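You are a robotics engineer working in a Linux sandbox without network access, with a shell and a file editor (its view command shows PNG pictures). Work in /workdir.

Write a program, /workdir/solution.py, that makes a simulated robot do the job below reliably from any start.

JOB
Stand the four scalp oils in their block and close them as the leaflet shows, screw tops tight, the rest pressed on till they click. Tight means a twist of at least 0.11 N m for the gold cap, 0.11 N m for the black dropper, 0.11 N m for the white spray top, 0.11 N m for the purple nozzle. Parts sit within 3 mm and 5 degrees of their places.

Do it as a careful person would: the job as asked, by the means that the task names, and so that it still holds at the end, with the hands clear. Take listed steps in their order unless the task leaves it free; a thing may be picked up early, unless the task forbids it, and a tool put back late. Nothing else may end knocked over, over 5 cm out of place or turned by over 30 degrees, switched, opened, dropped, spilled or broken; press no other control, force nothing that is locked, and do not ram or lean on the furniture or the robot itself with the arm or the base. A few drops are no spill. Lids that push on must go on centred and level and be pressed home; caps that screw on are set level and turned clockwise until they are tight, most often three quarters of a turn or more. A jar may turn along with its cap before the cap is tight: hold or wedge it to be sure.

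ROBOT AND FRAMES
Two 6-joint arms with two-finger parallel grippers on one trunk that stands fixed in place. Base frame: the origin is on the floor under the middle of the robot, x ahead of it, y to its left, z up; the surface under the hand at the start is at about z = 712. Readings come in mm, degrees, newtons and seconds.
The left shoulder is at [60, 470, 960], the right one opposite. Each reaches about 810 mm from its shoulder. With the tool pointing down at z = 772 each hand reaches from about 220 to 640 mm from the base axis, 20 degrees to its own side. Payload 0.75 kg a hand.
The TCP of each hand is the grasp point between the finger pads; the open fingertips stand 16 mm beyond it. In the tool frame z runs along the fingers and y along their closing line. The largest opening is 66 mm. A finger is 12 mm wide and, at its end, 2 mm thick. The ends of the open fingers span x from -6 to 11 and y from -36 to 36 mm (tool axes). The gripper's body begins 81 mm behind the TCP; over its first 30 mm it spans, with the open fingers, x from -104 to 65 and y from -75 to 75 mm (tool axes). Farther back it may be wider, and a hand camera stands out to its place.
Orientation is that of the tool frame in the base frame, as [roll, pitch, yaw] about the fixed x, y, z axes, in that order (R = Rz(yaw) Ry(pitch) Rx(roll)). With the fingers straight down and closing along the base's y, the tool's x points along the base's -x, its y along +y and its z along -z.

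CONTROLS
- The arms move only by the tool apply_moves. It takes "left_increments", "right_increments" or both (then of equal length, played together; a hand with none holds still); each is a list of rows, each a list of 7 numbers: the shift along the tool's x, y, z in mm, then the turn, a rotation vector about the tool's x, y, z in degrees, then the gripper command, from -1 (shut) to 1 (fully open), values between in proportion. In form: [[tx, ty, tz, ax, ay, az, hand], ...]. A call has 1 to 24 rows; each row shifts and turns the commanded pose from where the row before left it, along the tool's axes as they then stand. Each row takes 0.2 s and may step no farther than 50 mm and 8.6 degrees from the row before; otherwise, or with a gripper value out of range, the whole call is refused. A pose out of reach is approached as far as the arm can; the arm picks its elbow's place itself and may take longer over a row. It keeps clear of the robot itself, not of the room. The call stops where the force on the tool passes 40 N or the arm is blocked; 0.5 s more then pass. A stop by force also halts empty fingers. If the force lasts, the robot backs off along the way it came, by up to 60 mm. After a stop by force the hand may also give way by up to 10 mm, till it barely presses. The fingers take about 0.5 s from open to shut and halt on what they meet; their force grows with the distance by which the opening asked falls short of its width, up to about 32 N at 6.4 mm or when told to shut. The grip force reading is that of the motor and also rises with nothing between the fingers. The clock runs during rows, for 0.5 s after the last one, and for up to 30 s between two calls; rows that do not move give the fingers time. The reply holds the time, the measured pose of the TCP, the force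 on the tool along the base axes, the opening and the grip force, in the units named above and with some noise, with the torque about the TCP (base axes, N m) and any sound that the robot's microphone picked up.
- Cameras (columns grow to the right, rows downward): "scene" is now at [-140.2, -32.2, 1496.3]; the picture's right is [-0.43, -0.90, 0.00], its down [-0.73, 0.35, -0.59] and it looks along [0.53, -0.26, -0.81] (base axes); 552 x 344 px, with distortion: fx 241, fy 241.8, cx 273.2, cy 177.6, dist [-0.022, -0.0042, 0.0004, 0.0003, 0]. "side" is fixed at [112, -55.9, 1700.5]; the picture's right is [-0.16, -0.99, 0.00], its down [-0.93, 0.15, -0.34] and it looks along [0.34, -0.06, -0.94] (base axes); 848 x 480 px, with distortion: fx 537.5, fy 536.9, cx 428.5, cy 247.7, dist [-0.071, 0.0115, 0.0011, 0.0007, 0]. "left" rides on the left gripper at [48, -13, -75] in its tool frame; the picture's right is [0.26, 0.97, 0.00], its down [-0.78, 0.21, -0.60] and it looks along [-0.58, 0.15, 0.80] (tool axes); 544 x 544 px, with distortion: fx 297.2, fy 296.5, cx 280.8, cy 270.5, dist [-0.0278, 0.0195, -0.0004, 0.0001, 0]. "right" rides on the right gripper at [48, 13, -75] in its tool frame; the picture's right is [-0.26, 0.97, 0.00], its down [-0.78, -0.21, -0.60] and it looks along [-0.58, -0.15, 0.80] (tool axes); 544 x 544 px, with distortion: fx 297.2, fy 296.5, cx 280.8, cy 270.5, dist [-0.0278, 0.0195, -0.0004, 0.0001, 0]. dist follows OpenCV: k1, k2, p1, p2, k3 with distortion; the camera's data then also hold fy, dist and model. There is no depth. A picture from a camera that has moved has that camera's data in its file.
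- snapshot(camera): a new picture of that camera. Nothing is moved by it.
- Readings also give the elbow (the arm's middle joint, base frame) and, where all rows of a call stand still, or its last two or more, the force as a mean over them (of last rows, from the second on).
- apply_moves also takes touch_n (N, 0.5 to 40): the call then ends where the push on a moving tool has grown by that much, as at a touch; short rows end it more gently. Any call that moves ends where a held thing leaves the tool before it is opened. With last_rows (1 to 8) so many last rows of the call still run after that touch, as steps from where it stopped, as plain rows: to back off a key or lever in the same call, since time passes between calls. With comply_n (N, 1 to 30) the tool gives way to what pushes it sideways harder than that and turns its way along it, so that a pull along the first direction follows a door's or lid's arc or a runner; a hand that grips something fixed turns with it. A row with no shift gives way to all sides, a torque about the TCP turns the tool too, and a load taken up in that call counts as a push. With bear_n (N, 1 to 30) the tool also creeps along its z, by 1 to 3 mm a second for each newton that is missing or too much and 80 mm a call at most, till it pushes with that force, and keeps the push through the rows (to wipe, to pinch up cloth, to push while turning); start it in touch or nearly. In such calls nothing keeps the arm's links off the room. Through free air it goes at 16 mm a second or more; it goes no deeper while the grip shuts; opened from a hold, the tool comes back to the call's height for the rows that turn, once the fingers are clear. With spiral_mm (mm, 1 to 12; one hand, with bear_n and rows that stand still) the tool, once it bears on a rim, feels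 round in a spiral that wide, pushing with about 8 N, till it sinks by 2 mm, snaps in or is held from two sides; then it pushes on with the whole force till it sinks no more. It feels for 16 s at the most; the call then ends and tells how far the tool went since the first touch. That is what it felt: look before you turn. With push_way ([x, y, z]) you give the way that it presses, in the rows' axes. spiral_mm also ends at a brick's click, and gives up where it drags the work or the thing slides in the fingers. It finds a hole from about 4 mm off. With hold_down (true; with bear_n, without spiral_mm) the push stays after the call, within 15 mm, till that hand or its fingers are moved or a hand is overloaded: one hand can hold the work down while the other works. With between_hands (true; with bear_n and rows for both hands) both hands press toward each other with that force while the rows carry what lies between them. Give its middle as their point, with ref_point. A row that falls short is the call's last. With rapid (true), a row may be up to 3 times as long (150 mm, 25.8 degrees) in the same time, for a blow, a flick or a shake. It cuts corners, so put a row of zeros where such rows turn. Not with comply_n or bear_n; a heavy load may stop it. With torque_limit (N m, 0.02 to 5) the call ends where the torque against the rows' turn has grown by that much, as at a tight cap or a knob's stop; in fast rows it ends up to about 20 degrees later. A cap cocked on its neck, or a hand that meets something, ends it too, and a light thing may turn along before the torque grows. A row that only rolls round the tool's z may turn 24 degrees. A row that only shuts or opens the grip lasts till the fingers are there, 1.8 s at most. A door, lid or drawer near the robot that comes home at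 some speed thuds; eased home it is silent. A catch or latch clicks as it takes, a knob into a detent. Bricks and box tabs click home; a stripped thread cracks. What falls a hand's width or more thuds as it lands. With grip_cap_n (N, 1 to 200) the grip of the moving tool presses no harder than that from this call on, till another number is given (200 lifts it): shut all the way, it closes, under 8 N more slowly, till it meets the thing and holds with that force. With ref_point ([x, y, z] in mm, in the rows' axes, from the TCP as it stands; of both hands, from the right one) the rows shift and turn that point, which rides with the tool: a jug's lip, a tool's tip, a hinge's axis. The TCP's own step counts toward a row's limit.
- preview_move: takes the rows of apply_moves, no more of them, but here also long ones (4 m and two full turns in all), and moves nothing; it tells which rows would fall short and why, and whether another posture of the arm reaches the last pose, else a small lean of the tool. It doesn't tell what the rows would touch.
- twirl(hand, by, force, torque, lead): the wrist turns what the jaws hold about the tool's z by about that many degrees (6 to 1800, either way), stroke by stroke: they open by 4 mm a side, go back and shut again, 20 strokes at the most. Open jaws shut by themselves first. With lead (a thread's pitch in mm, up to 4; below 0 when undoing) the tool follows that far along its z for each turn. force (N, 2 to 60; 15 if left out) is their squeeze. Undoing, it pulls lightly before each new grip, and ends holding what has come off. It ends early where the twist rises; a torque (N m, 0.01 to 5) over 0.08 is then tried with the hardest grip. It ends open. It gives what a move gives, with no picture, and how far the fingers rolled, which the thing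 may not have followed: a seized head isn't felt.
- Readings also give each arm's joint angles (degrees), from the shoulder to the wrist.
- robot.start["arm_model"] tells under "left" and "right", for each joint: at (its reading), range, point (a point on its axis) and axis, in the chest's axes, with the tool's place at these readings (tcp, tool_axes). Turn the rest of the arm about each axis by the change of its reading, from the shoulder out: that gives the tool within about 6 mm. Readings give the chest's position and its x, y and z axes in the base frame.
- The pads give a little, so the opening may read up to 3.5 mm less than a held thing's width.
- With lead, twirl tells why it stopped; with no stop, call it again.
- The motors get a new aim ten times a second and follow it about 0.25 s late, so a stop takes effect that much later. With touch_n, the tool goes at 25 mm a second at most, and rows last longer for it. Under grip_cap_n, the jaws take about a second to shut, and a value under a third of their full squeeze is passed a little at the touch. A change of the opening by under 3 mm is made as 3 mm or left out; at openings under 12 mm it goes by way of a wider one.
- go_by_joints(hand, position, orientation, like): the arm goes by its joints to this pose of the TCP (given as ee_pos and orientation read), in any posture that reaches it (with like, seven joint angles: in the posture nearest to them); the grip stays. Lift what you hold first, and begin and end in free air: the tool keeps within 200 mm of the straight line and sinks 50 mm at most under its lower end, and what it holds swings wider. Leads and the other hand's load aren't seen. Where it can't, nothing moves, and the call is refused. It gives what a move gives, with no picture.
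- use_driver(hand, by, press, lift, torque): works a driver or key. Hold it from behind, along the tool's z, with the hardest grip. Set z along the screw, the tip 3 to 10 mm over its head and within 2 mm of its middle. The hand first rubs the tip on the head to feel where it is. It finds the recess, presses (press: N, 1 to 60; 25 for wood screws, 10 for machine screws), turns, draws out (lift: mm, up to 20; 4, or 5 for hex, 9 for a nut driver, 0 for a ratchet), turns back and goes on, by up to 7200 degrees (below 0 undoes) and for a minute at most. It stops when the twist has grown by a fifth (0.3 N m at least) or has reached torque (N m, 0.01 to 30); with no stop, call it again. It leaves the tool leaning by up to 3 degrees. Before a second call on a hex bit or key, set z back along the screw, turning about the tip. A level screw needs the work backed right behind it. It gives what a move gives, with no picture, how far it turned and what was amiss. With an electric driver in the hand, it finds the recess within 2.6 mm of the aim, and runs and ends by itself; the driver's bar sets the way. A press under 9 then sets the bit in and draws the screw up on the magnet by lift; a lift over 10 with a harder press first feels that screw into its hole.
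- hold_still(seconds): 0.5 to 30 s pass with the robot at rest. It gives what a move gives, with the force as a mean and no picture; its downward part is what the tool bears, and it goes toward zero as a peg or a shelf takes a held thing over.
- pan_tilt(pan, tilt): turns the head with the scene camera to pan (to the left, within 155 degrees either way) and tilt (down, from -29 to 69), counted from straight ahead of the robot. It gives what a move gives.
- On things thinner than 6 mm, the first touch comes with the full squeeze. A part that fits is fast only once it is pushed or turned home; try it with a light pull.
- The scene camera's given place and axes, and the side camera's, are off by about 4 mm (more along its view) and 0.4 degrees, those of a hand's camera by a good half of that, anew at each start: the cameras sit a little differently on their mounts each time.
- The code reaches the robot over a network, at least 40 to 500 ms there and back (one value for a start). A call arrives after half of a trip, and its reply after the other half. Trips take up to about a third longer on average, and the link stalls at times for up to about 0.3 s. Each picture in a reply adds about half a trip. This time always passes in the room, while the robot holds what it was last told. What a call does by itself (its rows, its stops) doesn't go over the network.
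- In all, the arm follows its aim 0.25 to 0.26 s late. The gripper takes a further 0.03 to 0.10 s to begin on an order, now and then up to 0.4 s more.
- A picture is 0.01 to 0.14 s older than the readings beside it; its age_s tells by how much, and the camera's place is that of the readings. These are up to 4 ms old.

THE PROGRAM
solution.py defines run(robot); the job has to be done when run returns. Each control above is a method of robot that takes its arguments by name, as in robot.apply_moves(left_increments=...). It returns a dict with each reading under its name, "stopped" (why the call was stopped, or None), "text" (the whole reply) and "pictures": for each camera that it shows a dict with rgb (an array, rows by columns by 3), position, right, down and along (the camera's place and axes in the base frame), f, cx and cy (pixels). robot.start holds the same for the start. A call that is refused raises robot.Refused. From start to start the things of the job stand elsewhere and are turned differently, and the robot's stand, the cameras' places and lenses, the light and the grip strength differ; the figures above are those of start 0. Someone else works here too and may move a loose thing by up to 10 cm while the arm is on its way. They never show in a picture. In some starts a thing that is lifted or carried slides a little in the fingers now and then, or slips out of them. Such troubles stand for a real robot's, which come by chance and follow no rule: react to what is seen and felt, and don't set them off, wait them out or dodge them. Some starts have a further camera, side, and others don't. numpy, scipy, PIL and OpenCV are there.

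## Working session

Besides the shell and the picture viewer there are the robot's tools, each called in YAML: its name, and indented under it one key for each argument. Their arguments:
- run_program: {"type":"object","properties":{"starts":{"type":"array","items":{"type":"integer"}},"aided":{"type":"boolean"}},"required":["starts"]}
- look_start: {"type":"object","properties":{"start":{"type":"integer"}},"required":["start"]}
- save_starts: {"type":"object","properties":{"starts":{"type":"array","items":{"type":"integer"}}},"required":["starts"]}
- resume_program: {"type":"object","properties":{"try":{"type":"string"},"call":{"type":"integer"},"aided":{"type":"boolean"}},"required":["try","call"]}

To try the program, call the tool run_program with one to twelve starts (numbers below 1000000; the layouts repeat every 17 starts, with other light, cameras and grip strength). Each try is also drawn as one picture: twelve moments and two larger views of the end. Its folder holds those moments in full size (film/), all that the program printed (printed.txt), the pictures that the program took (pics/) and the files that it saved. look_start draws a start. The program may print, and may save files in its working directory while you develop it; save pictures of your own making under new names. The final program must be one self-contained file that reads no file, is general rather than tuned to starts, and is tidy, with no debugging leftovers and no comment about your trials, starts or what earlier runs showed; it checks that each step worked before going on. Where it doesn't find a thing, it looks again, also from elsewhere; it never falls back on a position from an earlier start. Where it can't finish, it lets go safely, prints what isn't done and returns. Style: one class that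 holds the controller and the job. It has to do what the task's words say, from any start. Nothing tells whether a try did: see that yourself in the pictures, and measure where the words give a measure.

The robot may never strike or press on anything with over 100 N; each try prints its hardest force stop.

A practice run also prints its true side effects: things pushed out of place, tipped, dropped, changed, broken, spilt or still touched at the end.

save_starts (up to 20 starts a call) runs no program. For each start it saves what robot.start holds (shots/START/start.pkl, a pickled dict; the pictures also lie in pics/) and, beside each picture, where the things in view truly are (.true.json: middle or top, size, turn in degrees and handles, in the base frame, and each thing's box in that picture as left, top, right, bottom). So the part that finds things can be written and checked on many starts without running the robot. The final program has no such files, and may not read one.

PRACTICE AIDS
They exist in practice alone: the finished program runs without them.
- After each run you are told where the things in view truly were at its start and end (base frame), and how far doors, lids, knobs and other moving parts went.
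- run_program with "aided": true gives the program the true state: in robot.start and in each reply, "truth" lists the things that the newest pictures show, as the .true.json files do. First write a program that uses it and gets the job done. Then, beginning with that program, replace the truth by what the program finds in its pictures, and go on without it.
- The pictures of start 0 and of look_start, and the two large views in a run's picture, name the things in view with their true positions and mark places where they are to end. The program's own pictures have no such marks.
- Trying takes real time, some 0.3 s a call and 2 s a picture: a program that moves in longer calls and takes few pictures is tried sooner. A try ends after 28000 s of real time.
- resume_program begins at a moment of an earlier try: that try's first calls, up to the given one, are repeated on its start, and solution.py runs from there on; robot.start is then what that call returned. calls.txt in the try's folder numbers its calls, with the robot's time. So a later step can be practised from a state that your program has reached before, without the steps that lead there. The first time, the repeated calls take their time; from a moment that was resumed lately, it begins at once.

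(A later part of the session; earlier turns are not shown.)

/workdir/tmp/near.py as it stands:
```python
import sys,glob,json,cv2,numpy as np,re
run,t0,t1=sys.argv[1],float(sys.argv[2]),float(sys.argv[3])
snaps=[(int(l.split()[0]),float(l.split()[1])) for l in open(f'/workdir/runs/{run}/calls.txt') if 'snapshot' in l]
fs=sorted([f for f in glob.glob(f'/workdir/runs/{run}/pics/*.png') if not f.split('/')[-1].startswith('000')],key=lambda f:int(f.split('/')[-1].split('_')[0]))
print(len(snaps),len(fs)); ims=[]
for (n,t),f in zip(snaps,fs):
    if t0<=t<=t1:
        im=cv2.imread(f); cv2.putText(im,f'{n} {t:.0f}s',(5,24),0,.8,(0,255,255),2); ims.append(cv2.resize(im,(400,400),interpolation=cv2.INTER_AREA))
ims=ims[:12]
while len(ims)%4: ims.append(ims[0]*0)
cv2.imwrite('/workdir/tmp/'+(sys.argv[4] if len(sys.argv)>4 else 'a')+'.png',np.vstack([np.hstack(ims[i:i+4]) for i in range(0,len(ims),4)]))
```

View /workdir/tmp/a.png

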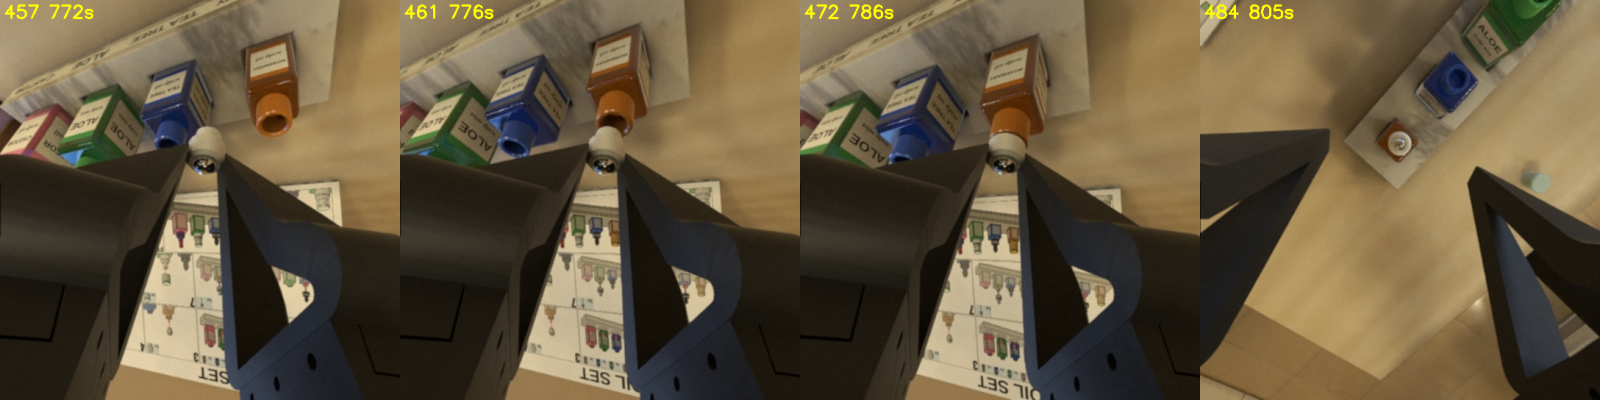

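run_program:
  starts: [190,191,192,193,194,195,196,197]

```text
start 190: the program ran to its end; ended at 1451 s after 968 calls; force stops 0; side effects: none; picture: runs/055_start190/film.png
truly, at the start (base frame, mm): brown square bottle middle [563.0, 222.0, 752.0], turned -43.0 degrees; blue square bottle middle [358.0, 483.0, 752.0], turned 70.0 degrees; green square bottle middle [311.0, 235.0, 760.0], turned -37.0 degrees; pink square bottle middle [335.0, 407.0, 762.0], turned 57.0 degrees; roller ball plug middle [529.0, -10.0, 795.0], turned 15.0 degrees; gold cap middle [446.0, -105.0, 724.0], turned -11.0 degrees; black dropper middle [543.0, -63.0, 787.0], turned 15.0 degrees; white spray top middle [557.0, -116.0, 776.0], turned 15.0 degrees; clear spray cover middle [356.0, -214.0, 724.0], turned -121.0 degrees; purple nozzle middle [546.0, 125.0, 723.0], turned 32.0 degrees; red tip cap middle [434.0, -40.0, 719.0], turned -10.0 degrees; marble bottle block middle [446.0, 190.0, 729.0], turned -90.0 degrees; brass leg middle [296.0, -300.0, 765.0], turned 0.0 degrees; leaflet middle [723.0, 87.0, 845.0], turned -91.0 degrees; brass leg middle [296.0, -350.0, 765.0], turned 0.0 degrees; dropper stand middle [543.0, -63.0, 752.0], turned -75.0 degrees
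truly, at the end (base frame, mm): brown square bottle middle [446.0, 286.0, 760.0], turned -93.0 degrees; blue square bottle middle [446.0, 224.0, 760.0], turned 88.0 degrees; green square bottle middle [446.0, 160.0, 768.0], turned 0.0 degrees; pink square bottle middle [446.0, 94.0, 770.0], turned 89.0 degrees; roller ball plug middle [446.0, 286.0, 803.0], turned 98.0 degrees; gold cap middle [446.0, 286.0, 803.0], turned -29.0 degrees; black dropper middle [446.0, 224.0, 782.0], turned -88.0 degrees; white spray top middle [446.0, 160.0, 787.0], turned 170.0 degrees; clear spray cover middle [446.0, 160.0, 832.0], turned 11.0 degrees; purple nozzle middle [446.0, 94.0, 831.0], turned -58.0 degrees; red tip cap middle [446.0, 94.0, 850.0], turned 103.0 degrees; brass leg middle [296.0, -450.0, 765.0], turned 0.0 degrees; brass leg middle [296.0, -400.0, 765.0], turned 0.0 degrees; brass leg middle [296.0, -350.0, 765.0], turned 0.0 degrees; copper spoon middle [296.0, -592.0, 720.0], turned 90.0 degrees; brass leg middle [296.0, -300.0, 765.0], turned 0.0 degrees
624 s: the roller ball plug did not click
All four oils stand closed in their block.

start 191: the program ran to its end; ended at 1462 s after 925 calls; force stops 0; side effects: none; picture: runs/055_start191/film.png
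truly, at the start (base frame, mm): brown square bottle middle [414.0, 138.0, 752.0], turned -163.0 degrees; blue square bottle middle [639.0, 422.0, 752.0], turned 145.0 degrees; green square bottle middle [339.0, 86.0, 760.0], turned -47.0 degrees; pink square bottle middle [300.0, 237.0, 762.0], turned 2.0 degrees; roller ball plug middle [545.0, -131.0, 795.0], turned 1.0 degrees; gold cap middle [426.0, 202.0, 724.0], turned -141.0 degrees; black dropper middle [546.0, -186.0, 787.0], turned 1.0 degrees; white spray top middle [546.0, -241.0, 776.0], turned 1.0 degrees; clear spray cover middle [405.0, 4.0, 724.0], turned 165.0 degrees; purple nozzle middle [393.0, -248.0, 723.0], turned 114.0 degrees; red tip cap middle [299.0, 10.0, 719.0], turned 80.0 degrees; copper spoon middle [346.0, -692.0, 720.0], turned 90.0 degrees; brass leg middle [346.0, -550.0, 765.0], turned 0.0 degrees; red candle cup middle [346.0, -835.0, 727.0], turned 0.0 degrees; marble bottle block middle [496.0, 90.0, 729.0], turned -90.0 degrees; brass leg middle [346.0, -500.0, 765.0], turned 0.0 degrees
truly, at the end (base frame, mm): brown square bottle middle [496.0, 186.0, 760.0], turned 177.0 degrees; blue square bottle middle [496.0, 124.0, 760.0], turned 88.0 degrees; green square bottle middle [497.0, 59.0, 768.0], turned -90.0 degrees; pink square bottle middle [496.0, -6.0, 770.0], turned 89.0 degrees; roller ball plug middle [496.0, 186.0, 803.0], turned 92.0 degrees; gold cap middle [496.0, 186.0, 803.0], turned -162.0 degrees; black dropper middle [496.0, 124.0, 782.0], turned -137.0 degrees; white spray top middle [497.0, 59.0, 787.0], turned 175.0 degrees; clear spray cover middle [497.0, 59.0, 832.0], turned 179.0 degrees; purple nozzle middle [496.0, -6.0, 831.0], turned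 -61.0 degrees; red tip cap middle [496.0, -6.0, 850.0], turned 81.0 degrees; brass leg middle [346.0, -500.0, 765.0], turned 0.0 degrees; brass leg middle [346.0, -450.0, 765.0], turned 0.0 degrees; brass leg middle [346.0, -550.0, 765.0], turned 0.0 degrees; brass leg middle [346.0, -400.0, 765.0], turned 0.0 degrees; leg block middle [346.0, -475.0, 722.0], turned -90.0 degrees
All four oils stand closed in their block.

start 192: the program ran to its end; ended at 1353 s after 863 calls; force stops 0; side effects: none; picture: runs/055_start192/film.png
truly, at the start (base frame, mm): brown square bottle middle [444.0, 304.0, 752.0], turned 31.0 degrees; blue square bottle middle [570.0, 216.0, 752.0], turned 146.0 degrees; green square bottle middle [618.0, 338.0, 760.0], turned -14.0 degrees; pink square bottle middle [317.0, 157.0, 762.0], turned -107.0 degrees; roller ball plug middle [409.0, -142.0, 795.0], turned 13.0 degrees; gold cap middle [590.0, 107.0, 724.0], turned -65.0 degrees; black dropper middle [422.0, -196.0, 787.0], turned 13.0 degrees; white spray top middle [435.0, -249.0, 776.0], turned 13.0 degrees; clear spray cover middle [313.0, 62.0, 724.0], turned 140.0 degrees; purple nozzle middle [290.0, -161.0, 723.0], turned -65.0 degrees; red tip cap middle [530.0, -261.0, 719.0], turned 71.0 degrees; dropper stand middle [422.0, -196.0, 752.0], turned -77.0 degrees; marble bottle block middle [446.0, 90.0, 729.0], turned -90.0 degrees; brass leg middle [296.0, -400.0, 765.0], turned 0.0 degrees; brass leg middle [296.0, -450.0, 765.0], turned 0.0 degrees
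truly, at the end (base frame, mm): brown square bottle middle [446.0, 186.0, 760.0], turned -2.0 degrees; blue square bottle middle [446.0, 124.0, 760.0], turned 88.0 degrees; green square bottle middle [446.0, 60.0, 768.0], turned -92.0 degrees; pink square bottle middle [446.0, -6.0, 770.0], turned -90.0 degrees; roller ball plug middle [446.0, 186.0, 803.0], turned 97.0 degrees; gold cap middle [446.0, 186.0, 803.0], turned 125.0 degrees; black dropper middle [446.0, 124.0, 782.0], turned -37.0 degrees; white spray top middle [446.0, 60.0, 787.0], turned 163.0 degrees; clear spray cover middle [446.0, 60.0, 832.0], turned -130.0 degrees; purple nozzle middle [446.0, -6.0, 831.0], turned -53.0 degrees; red tip cap middle [446.0, -6.0, 850.0], turned 81.0 degrees; brass leg middle [296.0, -500.0, 765.0], turned 0.0 degrees; brass leg middle [296.0, -450.0, 765.0], turned 0.0 degrees; brass leg middle [296.0, -550.0, 765.0], turned 0.0 degrees; brass leg middle [296.0, -400.0, 765.0], turned 0.0 degrees; leg block middle [296.0, -475.0, 722.0], turned -90.0 degrees
All four oils stand closed in their block.

start 193: the program ran to its end; ended at 1757 s after 1035 calls; force stops 0; side effects: none; picture: runs/055_start193/film.png
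truly, at the start (base frame, mm): brown square bottle middle [322.0, 32.0, 752.0], turned -76.0 degrees; blue square bottle middle [537.0, 281.0, 752.0], turned -164.0 degrees; green square bottle middle [363.0, 275.0, 760.0], turned -98.0 degrees; pink square bottle middle [350.0, 193.0, 762.0], turned -15.0 degrees; roller ball plug middle [504.0, -145.0, 795.0], turned -10.0 degrees; gold cap middle [367.0, -58.0, 724.0], turned -25.0 degrees; black dropper middle [494.0, -199.0, 787.0], turned -10.0 degrees; white spray top middle [484.0, -253.0, 776.0], turned -10.0 degrees; clear spray cover middle [405.0, -311.0, 724.0], turned -111.0 degrees; purple nozzle middle [631.0, -88.0, 723.0], turned -116.0 degrees; red tip cap middle [384.0, 106.0, 719.0], turned -109.0 degrees; marble bottle block middle [496.0, 40.0, 729.0], turned -90.0 degrees; dropper stand middle [494.0, -199.0, 752.0], turned -100.0 degrees
truly, at the end (base frame, mm): brown square bottle middle [496.0, 136.0, 760.0], turned -93.0 degrees; blue square bottle middle [496.0, 74.0, 760.0], turned 178.0 degrees; green square bottle middle [496.0, 10.0, 768.0], turned -91.0 degrees; pink square bottle middle [496.0, -56.0, 770.0], turned -91.0 degrees; roller ball plug middle [496.0, 136.0, 803.0], turned 89.0 degrees; gold cap middle [496.0, 136.0, 803.0], turned -55.0 degrees; black dropper middle [496.0, 74.0, 782.0], turned -103.0 degrees; white spray top middle [496.0, 10.0, 787.0], turned 178.0 degrees; clear spray cover middle [496.0, 10.0, 832.0], turned -44.0 degrees; purple nozzle middle [496.0, -56.0, 831.0], turned -74.0 degrees; red tip cap middle [496.0, -56.0, 850.0], turned 100.0 degrees; brass leg middle [346.0, -500.0, 765.0], turned 0.0 degrees; brass leg middle [346.0, -450.0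, 765.0], turned 0.0 degrees; brass leg middle [346.0, -550.0, 765.0], turned 0.0 degrees; brass leg middle [346.0, -600.0, 765.0], turned 0.0 degrees; leg block middle [346.0, -525.0, 722.0], turned -90.0 degrees
All four oils stand closed in their block.

start 194: the program ran to its end; ended at 1334 s after 878 calls; force stops 0; side effects: none; picture: runs/055_start194/film.png
truly, at the start (base frame, mm): brown square bottle middle [369.0, 146.0, 752.0], turned -36.0 degrees; blue square bottle middle [418.0, 417.0, 752.0], turned -104.0 degrees; green square bottle middle [606.0, 77.0, 760.0], turned 32.0 degrees; pink square bottle middle [365.0, 303.0, 762.0], turned -36.0 degrees; roller ball plug middle [416.0, -48.0, 795.0], turned -7.0 degrees; gold cap middle [541.0, 48.0, 724.0], turned 103.0 degrees; black dropper middle [410.0, -103.0, 787.0], turned -7.0 degrees; white spray top middle [403.0, -158.0, 776.0], turned -7.0 degrees; clear spray cover middle [504.0, -33.0, 724.0], turned -7.0 degrees; purple nozzle middle [247.0, -28.0, 723.0], turned 153.0 degrees; red tip cap middle [275.0, -124.0, 719.0], turned -71.0 degrees; marble bottle block middle [446.0, 140.0, 729.0], turned -90.0 degrees; dropper stand middle [410.0, -103.0, 752.0], turned -97.0 degrees; brass leg middle [296.0, -350.0, 765.0], turned 0.0 degrees; brass leg middle [296.0, -400.0, 765.0], turned 0.0 degrees; brass leg middle [296.0, -450.0, 765.0], turned 0.0 degrees
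truly, at the end (base frame, mm): brown square bottle middle [446.0, 236.0, 760.0], turned 0.0 degrees; blue square bottle middle [446.0, 174.0, 760.0], turned -92.0 degrees; green square bottle middle [446.0, 110.0, 768.0], turned -1.0 degrees; pink square bottle middle [446.0, 44.0, 770.0], turned -91.0 degrees; roller ball plug middle [446.0, 236.0, 803.0], turned 56.0 degrees; gold cap middle [446.0, 236.0, 803.0], turned -38.0 degrees; black dropper middle [446.0, 174.0, 782.0], turned -121.0 degrees; white spray top middle [446.0, 110.0, 787.0], turned 139.0 degrees; clear spray cover middle [446.0, 110.0, 832.0], turned -46.0 degrees; purple nozzle middle [446.0, 44.0, 831.0], turned -75.0 degrees; red tip cap middle [446.0, 44.0, 850.0], turned 102.0 degrees; brass leg middle [296.0, -500.0, 765.0], turned 0.0 degrees; brass leg middle [296.0, -450.0, 765.0], turned 0.0 degrees; brass leg middle [296.0, -400.0, 765.0], turned 0.0 degrees; brass leg middle [296.0, -350.0, 765.0], turned 0.0 degrees; leg block middle [296.0, -425.0, 722.0], turned -90.0 degrees
All four oils stand closed in their block.

start 195: the program ran to its end; ended at 1537 s after 928 calls; force stops 0; side effects: none; picture: runs/055_start195/film.png
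truly, at the start (base frame, mm): brown square bottle middle [412.0, 317.0, 752.0], turned -52.0 degrees; blue square bottle middle [355.0, 238.0, 752.0], turned -47.0 degrees; green square bottle middle [593.0, 131.0, 760.0], turned 26.0 degrees; pink square bottle middle [527.0, 303.0, 762.0], turned 35.0 degrees; roller ball plug middle [504.0, -107.0, 795.0], turned 2.0 degrees; gold cap middle [388.0, -327.0, 724.0], turned 17.0 degrees; black dropper middle [506.0, -162.0, 787.0], turned 2.0 degrees; white spray top middle [508.0, -217.0, 776.0], turned 2.0 degrees; clear spray cover middle [402.0, -243.0, 724.0], turned -43.0 degrees; purple nozzle middle [378.0, -129.0, 723.0], turned 67.0 degrees; red tip cap middle [340.0, -31.0, 719.0], turned 80.0 degrees; marble bottle block middle [446.0, 90.0, 729.0], turned -90.0 degrees; dropper stand middle [506.0, -162.0, 752.0], turned -88.0 degrees; brass leg middle [296.0, -400.0, 765.0], turned 0.0 degrees; brass leg middle [296.0, -450.0, 765.0], turned 0.0 degrees; brass leg middle [296.0, -500.0, 765.0], turned 0.0 degrees
truly, at the end (base frame, mm): brown square bottle middle [446.0, 186.0, 760.0], turned -93.0 degrees; blue square bottle middle [446.0, 124.0, 760.0], turned -92.0 degrees; green square bottle middle [446.0, 60.0, 768.0], turned -2.0 degrees; pink square bottle middle [446.0, -6.0, 770.0], turned -2.0 degrees; roller ball plug middle [446.0, 186.0, 803.0], turned 68.0 degrees; gold cap middle [446.0, 186.0, 803.0], turned -40.0 degrees; black dropper middle [446.0, 124.0, 782.0], turned -112.0 degrees; white spray top middle [446.0, 60.0, 787.0], turned -126.0 degrees; clear spray cover middle [446.0, 60.0, 832.0], turned 76.0 degrees; purple nozzle middle [446.0, -6.0, 831.0], turned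 -107.0 degrees; red tip cap middle [446.0, -6.0, 850.0], turned 69.0 degrees; brass leg middle [296.0, -500.0, 765.0], turned 0.0 degrees; brass leg middle [296.0, -450.0, 765.0], turned 0.0 degrees; brass leg middle [296.0, -550.0, 765.0], turned 0.0 degrees; brass leg middle [296.0, -400.0, 765.0], turned 0.0 degrees; leg block middle [296.0, -475.0, 722.0], turned -90.0 degrees
All four oils stand closed in their block.

start 196: the program ran to its end; ended at 1401 s after 933 calls; force stops 0; side effects: none; picture: runs/055_start196/film.png
truly, at the start (base frame, mm): brown square bottle middle [339.0, 178.0, 752.0], turned -4.0 degrees; blue square bottle middle [401.0, 491.0, 752.0], turned 129.0 degrees; green square bottle middle [241.0, 181.0, 760.0], turned 70.0 degrees; pink square bottle middle [339.0, 261.0, 762.0], turned 8.0 degrees; roller ball plug middle [509.0, -11.0, 795.0], turned -7.0 degrees; gold cap middle [552.0, 197.0, 724.0], turned -137.0 degrees; black dropper middle [502.0, -65.0, 787.0], turned -7.0 degrees; white spray top middle [495.0, -120.0, 776.0], turned -7.0 degrees; clear spray cover middle [522.0, 87.0, 724.0], turned -99.0 degrees; purple nozzle middle [235.0, 108.0, 723.0], turned -79.0 degrees; red tip cap middle [595.0, -178.0, 719.0], turned 17.0 degrees; marble bottle block middle [446.0, 190.0, 729.0], turned -90.0 degrees; brass leg middle [296.0, -300.0, 765.0], turned 0.0 degrees; dropper stand middle [502.0, -65.0, 752.0], turned -97.0 degrees; brass leg middle [296.0, -350.0, 765.0], turned 0.0 degrees; brass leg middle [296.0, -400.0, 765.0], turned 0.0 degrees
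truly, at the end (base frame, mm): brown square bottle middle [446.0, 286.0, 760.0], turned -2.0 degrees; blue square bottle middle [446.0, 224.0, 760.0], turned 89.0 degrees; green square bottle middle [446.0, 160.0, 768.0], turned 89.0 degrees; pink square bottle middle [446.0, 94.0, 770.0], turned 89.0 degrees; roller ball plug middle [446.0, 286.0, 803.0], turned -24.0 degrees; gold cap middle [446.0, 286.0, 803.0], turned 156.0 degrees; black dropper middle [446.0, 224.0, 782.0], turned -117.0 degrees; white spray top middle [446.0, 160.0, 787.0], turned -91.0 degrees; clear spray cover middle [446.0, 160.0, 832.0], turned -49.0 degrees; purple nozzle middle [446.0, 94.0, 831.0], turned -56.0 degrees; red tip cap middle [446.0, 94.0, 850.0], turned 114.0 degrees; brass leg middle [296.0, -450.0, 765.0], turned 0.0 degrees; brass leg middle [296.0, -400.0, 765.0], turned 0.0 degrees; brass leg middle [296.0, -350.0, 765.0], turned 0.0 degrees; copper spoon middle [296.0, -592.0, 720.0], turned 90.0 degrees; brass leg middle [296.0, -300.0, 765.0], turned 0.0 degrees
All four oils stand closed in their block.

start 197: the program ran to its end; ended at 1567 s after 888 calls; force stops 0; side effects: none; picture: runs/055_start197/film.png
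truly, at the start (base frame, mm): brown square bottle middle [237.0, 14.0, 752.0], turned -114.0 degrees; blue square bottle middle [504.0, 350.0, 752.0], turned -113.0 degrees; green square bottle middle [449.0, 444.0, 760.0], turned 98.0 degrees; pink square bottle middle [306.0, 324.0, 762.0], turned 42.0 degrees; roller ball plug middle [567.0, -119.0, 795.0], turned -19.0 degrees; gold cap middle [531.0, 17.0, 724.0], turned -53.0 degrees; black dropper middle [549.0, -171.0, 787.0], turned -19.0 degrees; white spray top middle [531.0, -223.0, 776.0], turned -19.0 degrees; clear spray cover middle [324.0, -274.0, 724.0], turned -29.0 degrees; purple nozzle middle [257.0, -96.0, 723.0], turned 62.0 degrees; red tip cap middle [359.0, -131.0, 719.0], turned -59.0 degrees; brass leg middle [296.0, -400.0, 765.0], turned 0.0 degrees; marble bottle block middle [446.0, 90.0, 729.0], turned -90.0 degrees; dropper stand middle [549.0, -171.0, 752.0], turned -109.0 degrees; brass leg middle [296.0, -450.0, 765.0], turned 0.0 degrees; brass leg middle [296.0, -500.0, 765.0], turned 0.0 degrees
truly, at the end (base frame, mm): brown square bottle middle [446.0, 186.0, 760.0], turned -93.0 degrees; blue square bottle middle [446.0, 124.0, 760.0], turned 178.0 degrees; green square bottle middle [446.0, 60.0, 768.0], turned -2.0 degrees; pink square bottle middle [446.0, -6.0, 770.0], turned -2.0 degrees; roller ball plug middle [446.0, 186.0, 803.0], turned -3.0 degrees; gold cap middle [446.0, 186.0, 803.0], turned 113.0 degrees; black dropper middle [446.0, 124.0, 782.0], turned -127.0 degrees; white spray top middle [446.0, 60.0, 787.0], turned 128.0 degrees; clear spray cover middle [446.0, 60.0, 832.0], turned 113.0 degrees; purple nozzle middle [446.0, -6.0, 831.0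], turned -101.0 degrees; red tip cap middle [446.0, -6.0, 850.0], turned -167.0 degrees; brass leg middle [296.0, -500.0, 765.0], turned 0.0 degrees; brass leg middle [296.0, -450.0, 765.0], turned 0.0 degrees; brass leg middle [296.0, -550.0, 765.0], turned 0.0 degrees; brass leg middle [296.0, -400.0, 765.0], turned 0.0 degrees; leg block middle [296.0, -475.0, 722.0], turned -90.0 degrees
All four oils stand closed in their block.
```

```bash
cd /workdir; python3 tmp/near.py 055_start190 575 665; awk '$2>580 && $2<665' runs/055_start190/calls.txt | awk '{printf "%s %s %s;", $1,$2,substr($4,1,2)}'; grep -h -E "push |press " runs/05[23]_*/log.txt | grep -B4 press | head -0; for r in runs/05[23]_* runs/04[79]_*; do [ -f $r/log.txt ] && awk '/== state plug/{f=1} /== state gold/{f=0} f&&/ push [0-9]/{printf "%s:%s ", $3, $NF} f&&/push_home/{printf "| "} f&&/ press /{printf "(%s) ",$3} END{print ""}' $r/log.txt; done
```

```text
213 213
337 582.8 ap;338 582.9 sn;339 584.5 ap;340 584.6 sn;341 586.4 ap;342 586.5 sn;343 586.9 sn;344 588.4 ap;345 589.2 ap;346 589.3 sn;347 590.4 ap;348 591.2 ap;349 592.0 ap;350 592.9 ap;351 593.7 ap;352 594.5 ap;353 595.5 ap;354 596.3 ap;355 597.1 ap;356 597.9 ap;357 598.0 sn;358 599.8 ap;359 601.0 ap;360 602.2 ap;361 603.4 ap;362 604.6 ap;363 605.4 ap;364 606.4 ap;365 607.6 ap;366 609.2 ap;367 611.6 ap;368 611.8 sn;369 613.8 ap;370 615.0 ap;371 615.8 ap;372 616.6 ap;373 617.8 ap;374 618.8 ap;375 619.6 go;376 620.4 ap;377 621.6 ap;378 622.8 ap;379 624.5 ap;380 625.6 ap;381 627.5 ap;382 628.7 ap;383 628.8 sn;384 630.8 ap;385 632.0 ap;386 634.0 ap;387 635.2 ap;388 636.5 ap;389 637.2 ap;390 638.5 ap;391 639.7 ap;392 641.3 ap;393 643.6 ap;394 643.7 sn;395 646.9 ap;396 647.0 sn;397 651.8 ap;398 655.6 ap;399 655.7 sn;400 657.3 ap;401 657.4 sn;402 659.0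 ap;403 659.1 sn;404 660.1 ap;405 660.9 ap;406 661.8 ap;407 662.6 ap;408 663.4 ap;409 664.8 ap;





20:15.8] 27:22.0] (True) 
20:15.8] 27:20.1] (True) 

20:15.5] 27:19.2] (True) 
20:10.1] 27:18.8] 32:22.0] (True) 
```

View /workdir/tmp/a.png

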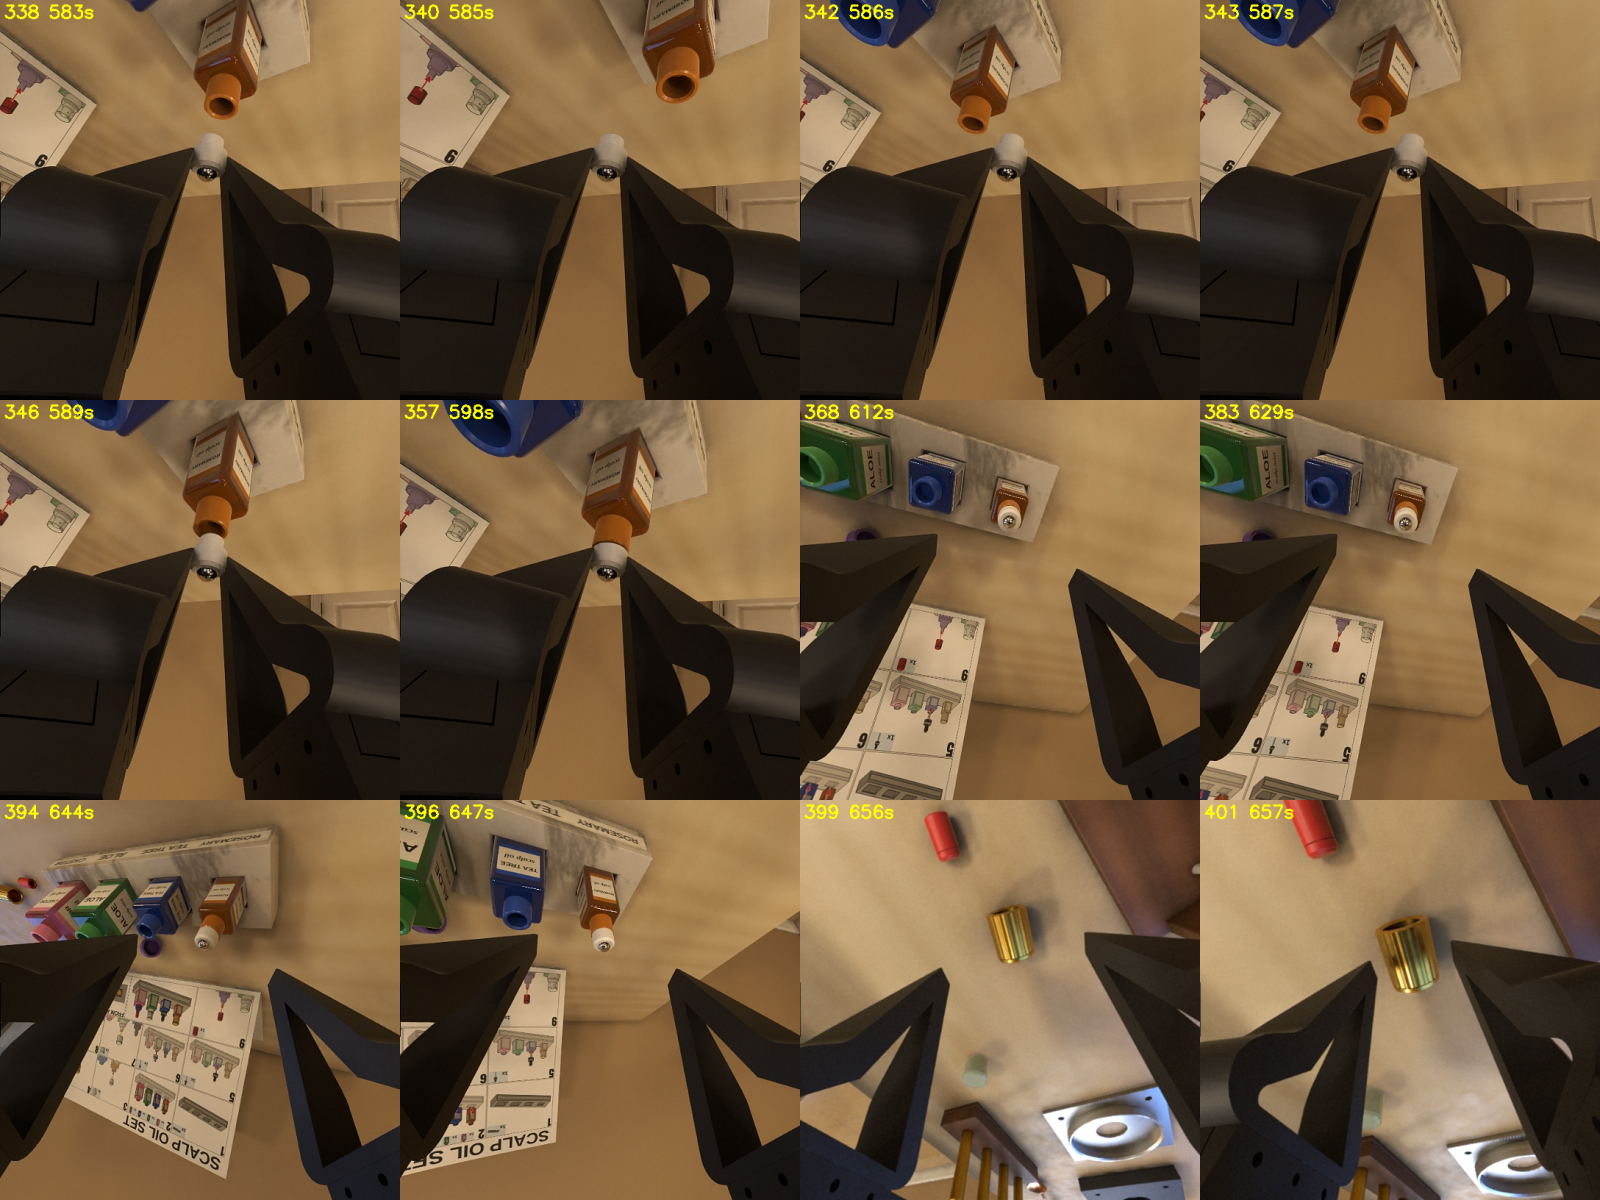

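View /workdir/runs/055_start190/film.png

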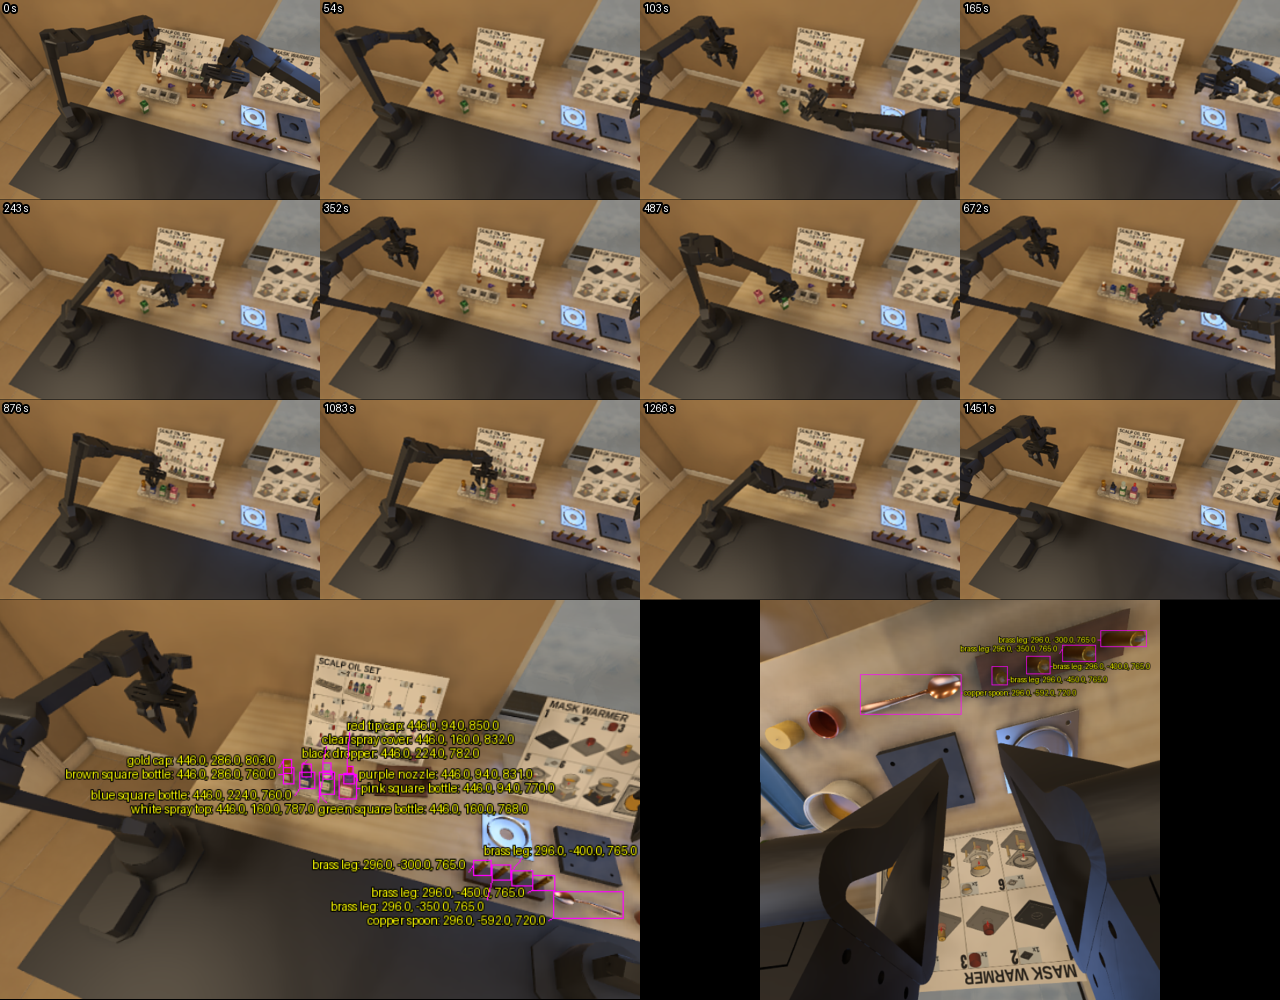

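```bash
cd /workdir; grep -h " ! " runs/0[345]*/log.txt | grep -v -E "torque|heard|left the tool" | sed -E 's/^[0-9]+\/[0-9]+//; s/row [0-9]+/row N/' | sort | uniq -c | sort -rn | head; grep -l "did not click" runs/*/printed.txt; for r in runs/0[34]*; do [ -f $r/log.txt ] && awk -v r=${r#runs/} '/== state plug/{f=1} /== state gold/{f=0} f&&/ push [0-9]/{s=s $3 " "} f&&/push_home/{s=s "| "} f&&/ press /{s=s "(" $3 ") "} END{if(s)print s}' $r/log.txt; done | sort | uniq -c | sort -rn
```

```text
      1    ! apply_moves  stopped in row N (right hand): the force on the tool passed its limit at 42 N (the reading
      1    ! apply_moves  stopped in row N (right hand): the force on the tool passed its limit at 42 N (the readin
      1    ! apply_moves  stopped in row N (right hand): the force on the tool passed its limit at 40 N (the readin
runs/035_start80/printed.txt
runs/055_start190/printed.txt
     50 20 27 (True) 
      9 20 27 32 37 42 (False) | 20 27 (True) 
      7 20 27 32 (True) 
      4 20 27 32 37 42 (False) | 20 (True) 
      3 20 (True) 
      2 20 27 32 37 (True) 
      1 20 27 (False) | 20 27 (True) 
      1 20 27 (False) | 20 (False) | | 20 27 (True) 
```

```bash
cd /workdir; awk '/== state plug/{f=1} /== state gold/{f=0} f' runs/035_start80/log.txt | grep -E "push|press|!|FAILED|seated" | cut -c1-200; grep -h "left the tool" runs/0[345]*/log.txt | sed -E 's/^[0-9]+\/[0-9]+//; s/row [0-9]+/row N/' | cut -c1-150 | sort | uniq -c | sort -rn | head -4
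```

```text
451/837     push 20 [-0.4  0.1 -1. ] [1.5, -1.0, 12.9]
452/839     push 27 [-1.2  0.5 -5. ] [2.7, -2.1, 13.7]
452/839 press False [-1.5  0.5 -6. ] [2.7, -2.1, 13.7]
456/845 push_home
458/848 seated plug 0.9 err [-0.7 -0.1 -0.8] tilt 0/0 
467/860   ! apply_moves  stopped in row 2 (left hand): the held thing left the tool; the commanded pose is now the 
467/862     push 20 [ 0.2 -0.3 -0.1] [-1.8, -0.1, 4.0]
467/862 press False [ 0.2 -0.3 -0.1] [-1.8, -0.1, 4.0]
472/868 FAILED Failed('the roller ball plug did not click') ['mount', 'mount', 'push_home', 'push_home']
474/872 push_home
476/874 seated plug 1.2 err [-0.4  0.  -0.4] tilt 0/0 
485/886     push 20 [ 0.1 -0.  -0.4] [0.6, -0.1, 14.8]
486/886   ! apply_moves ['heard: snap'] 
486/888     push 27 [-0.4 -0.1 -0.9] [2.3, -1.8, 22.3]
486/888 press True [-0.3 -0.1 -1.3] [2.3, -1.8, 22.3]
494/903 seated plug 0.2 err [-0.1  0.1  0.2] tilt 0/0 
      5    ! apply_moves  stopped in row N (left hand): the held thing left the tool; the commanded pose is now the 
      2    ! apply_moves ['heard: thud'] stopped in row N (left hand): the held thing left the tool; the commanded pose is now the 
      1  FAILED Failed('the left arm was stopped in row N (left hand): the held thing left the tool; the commanded pose is now the measured one') ['mount', 'm
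      1    ! apply_moves ['heard: thud'] stopped in row N (right hand): the held thing left the tool; the commanded pose is now th
```

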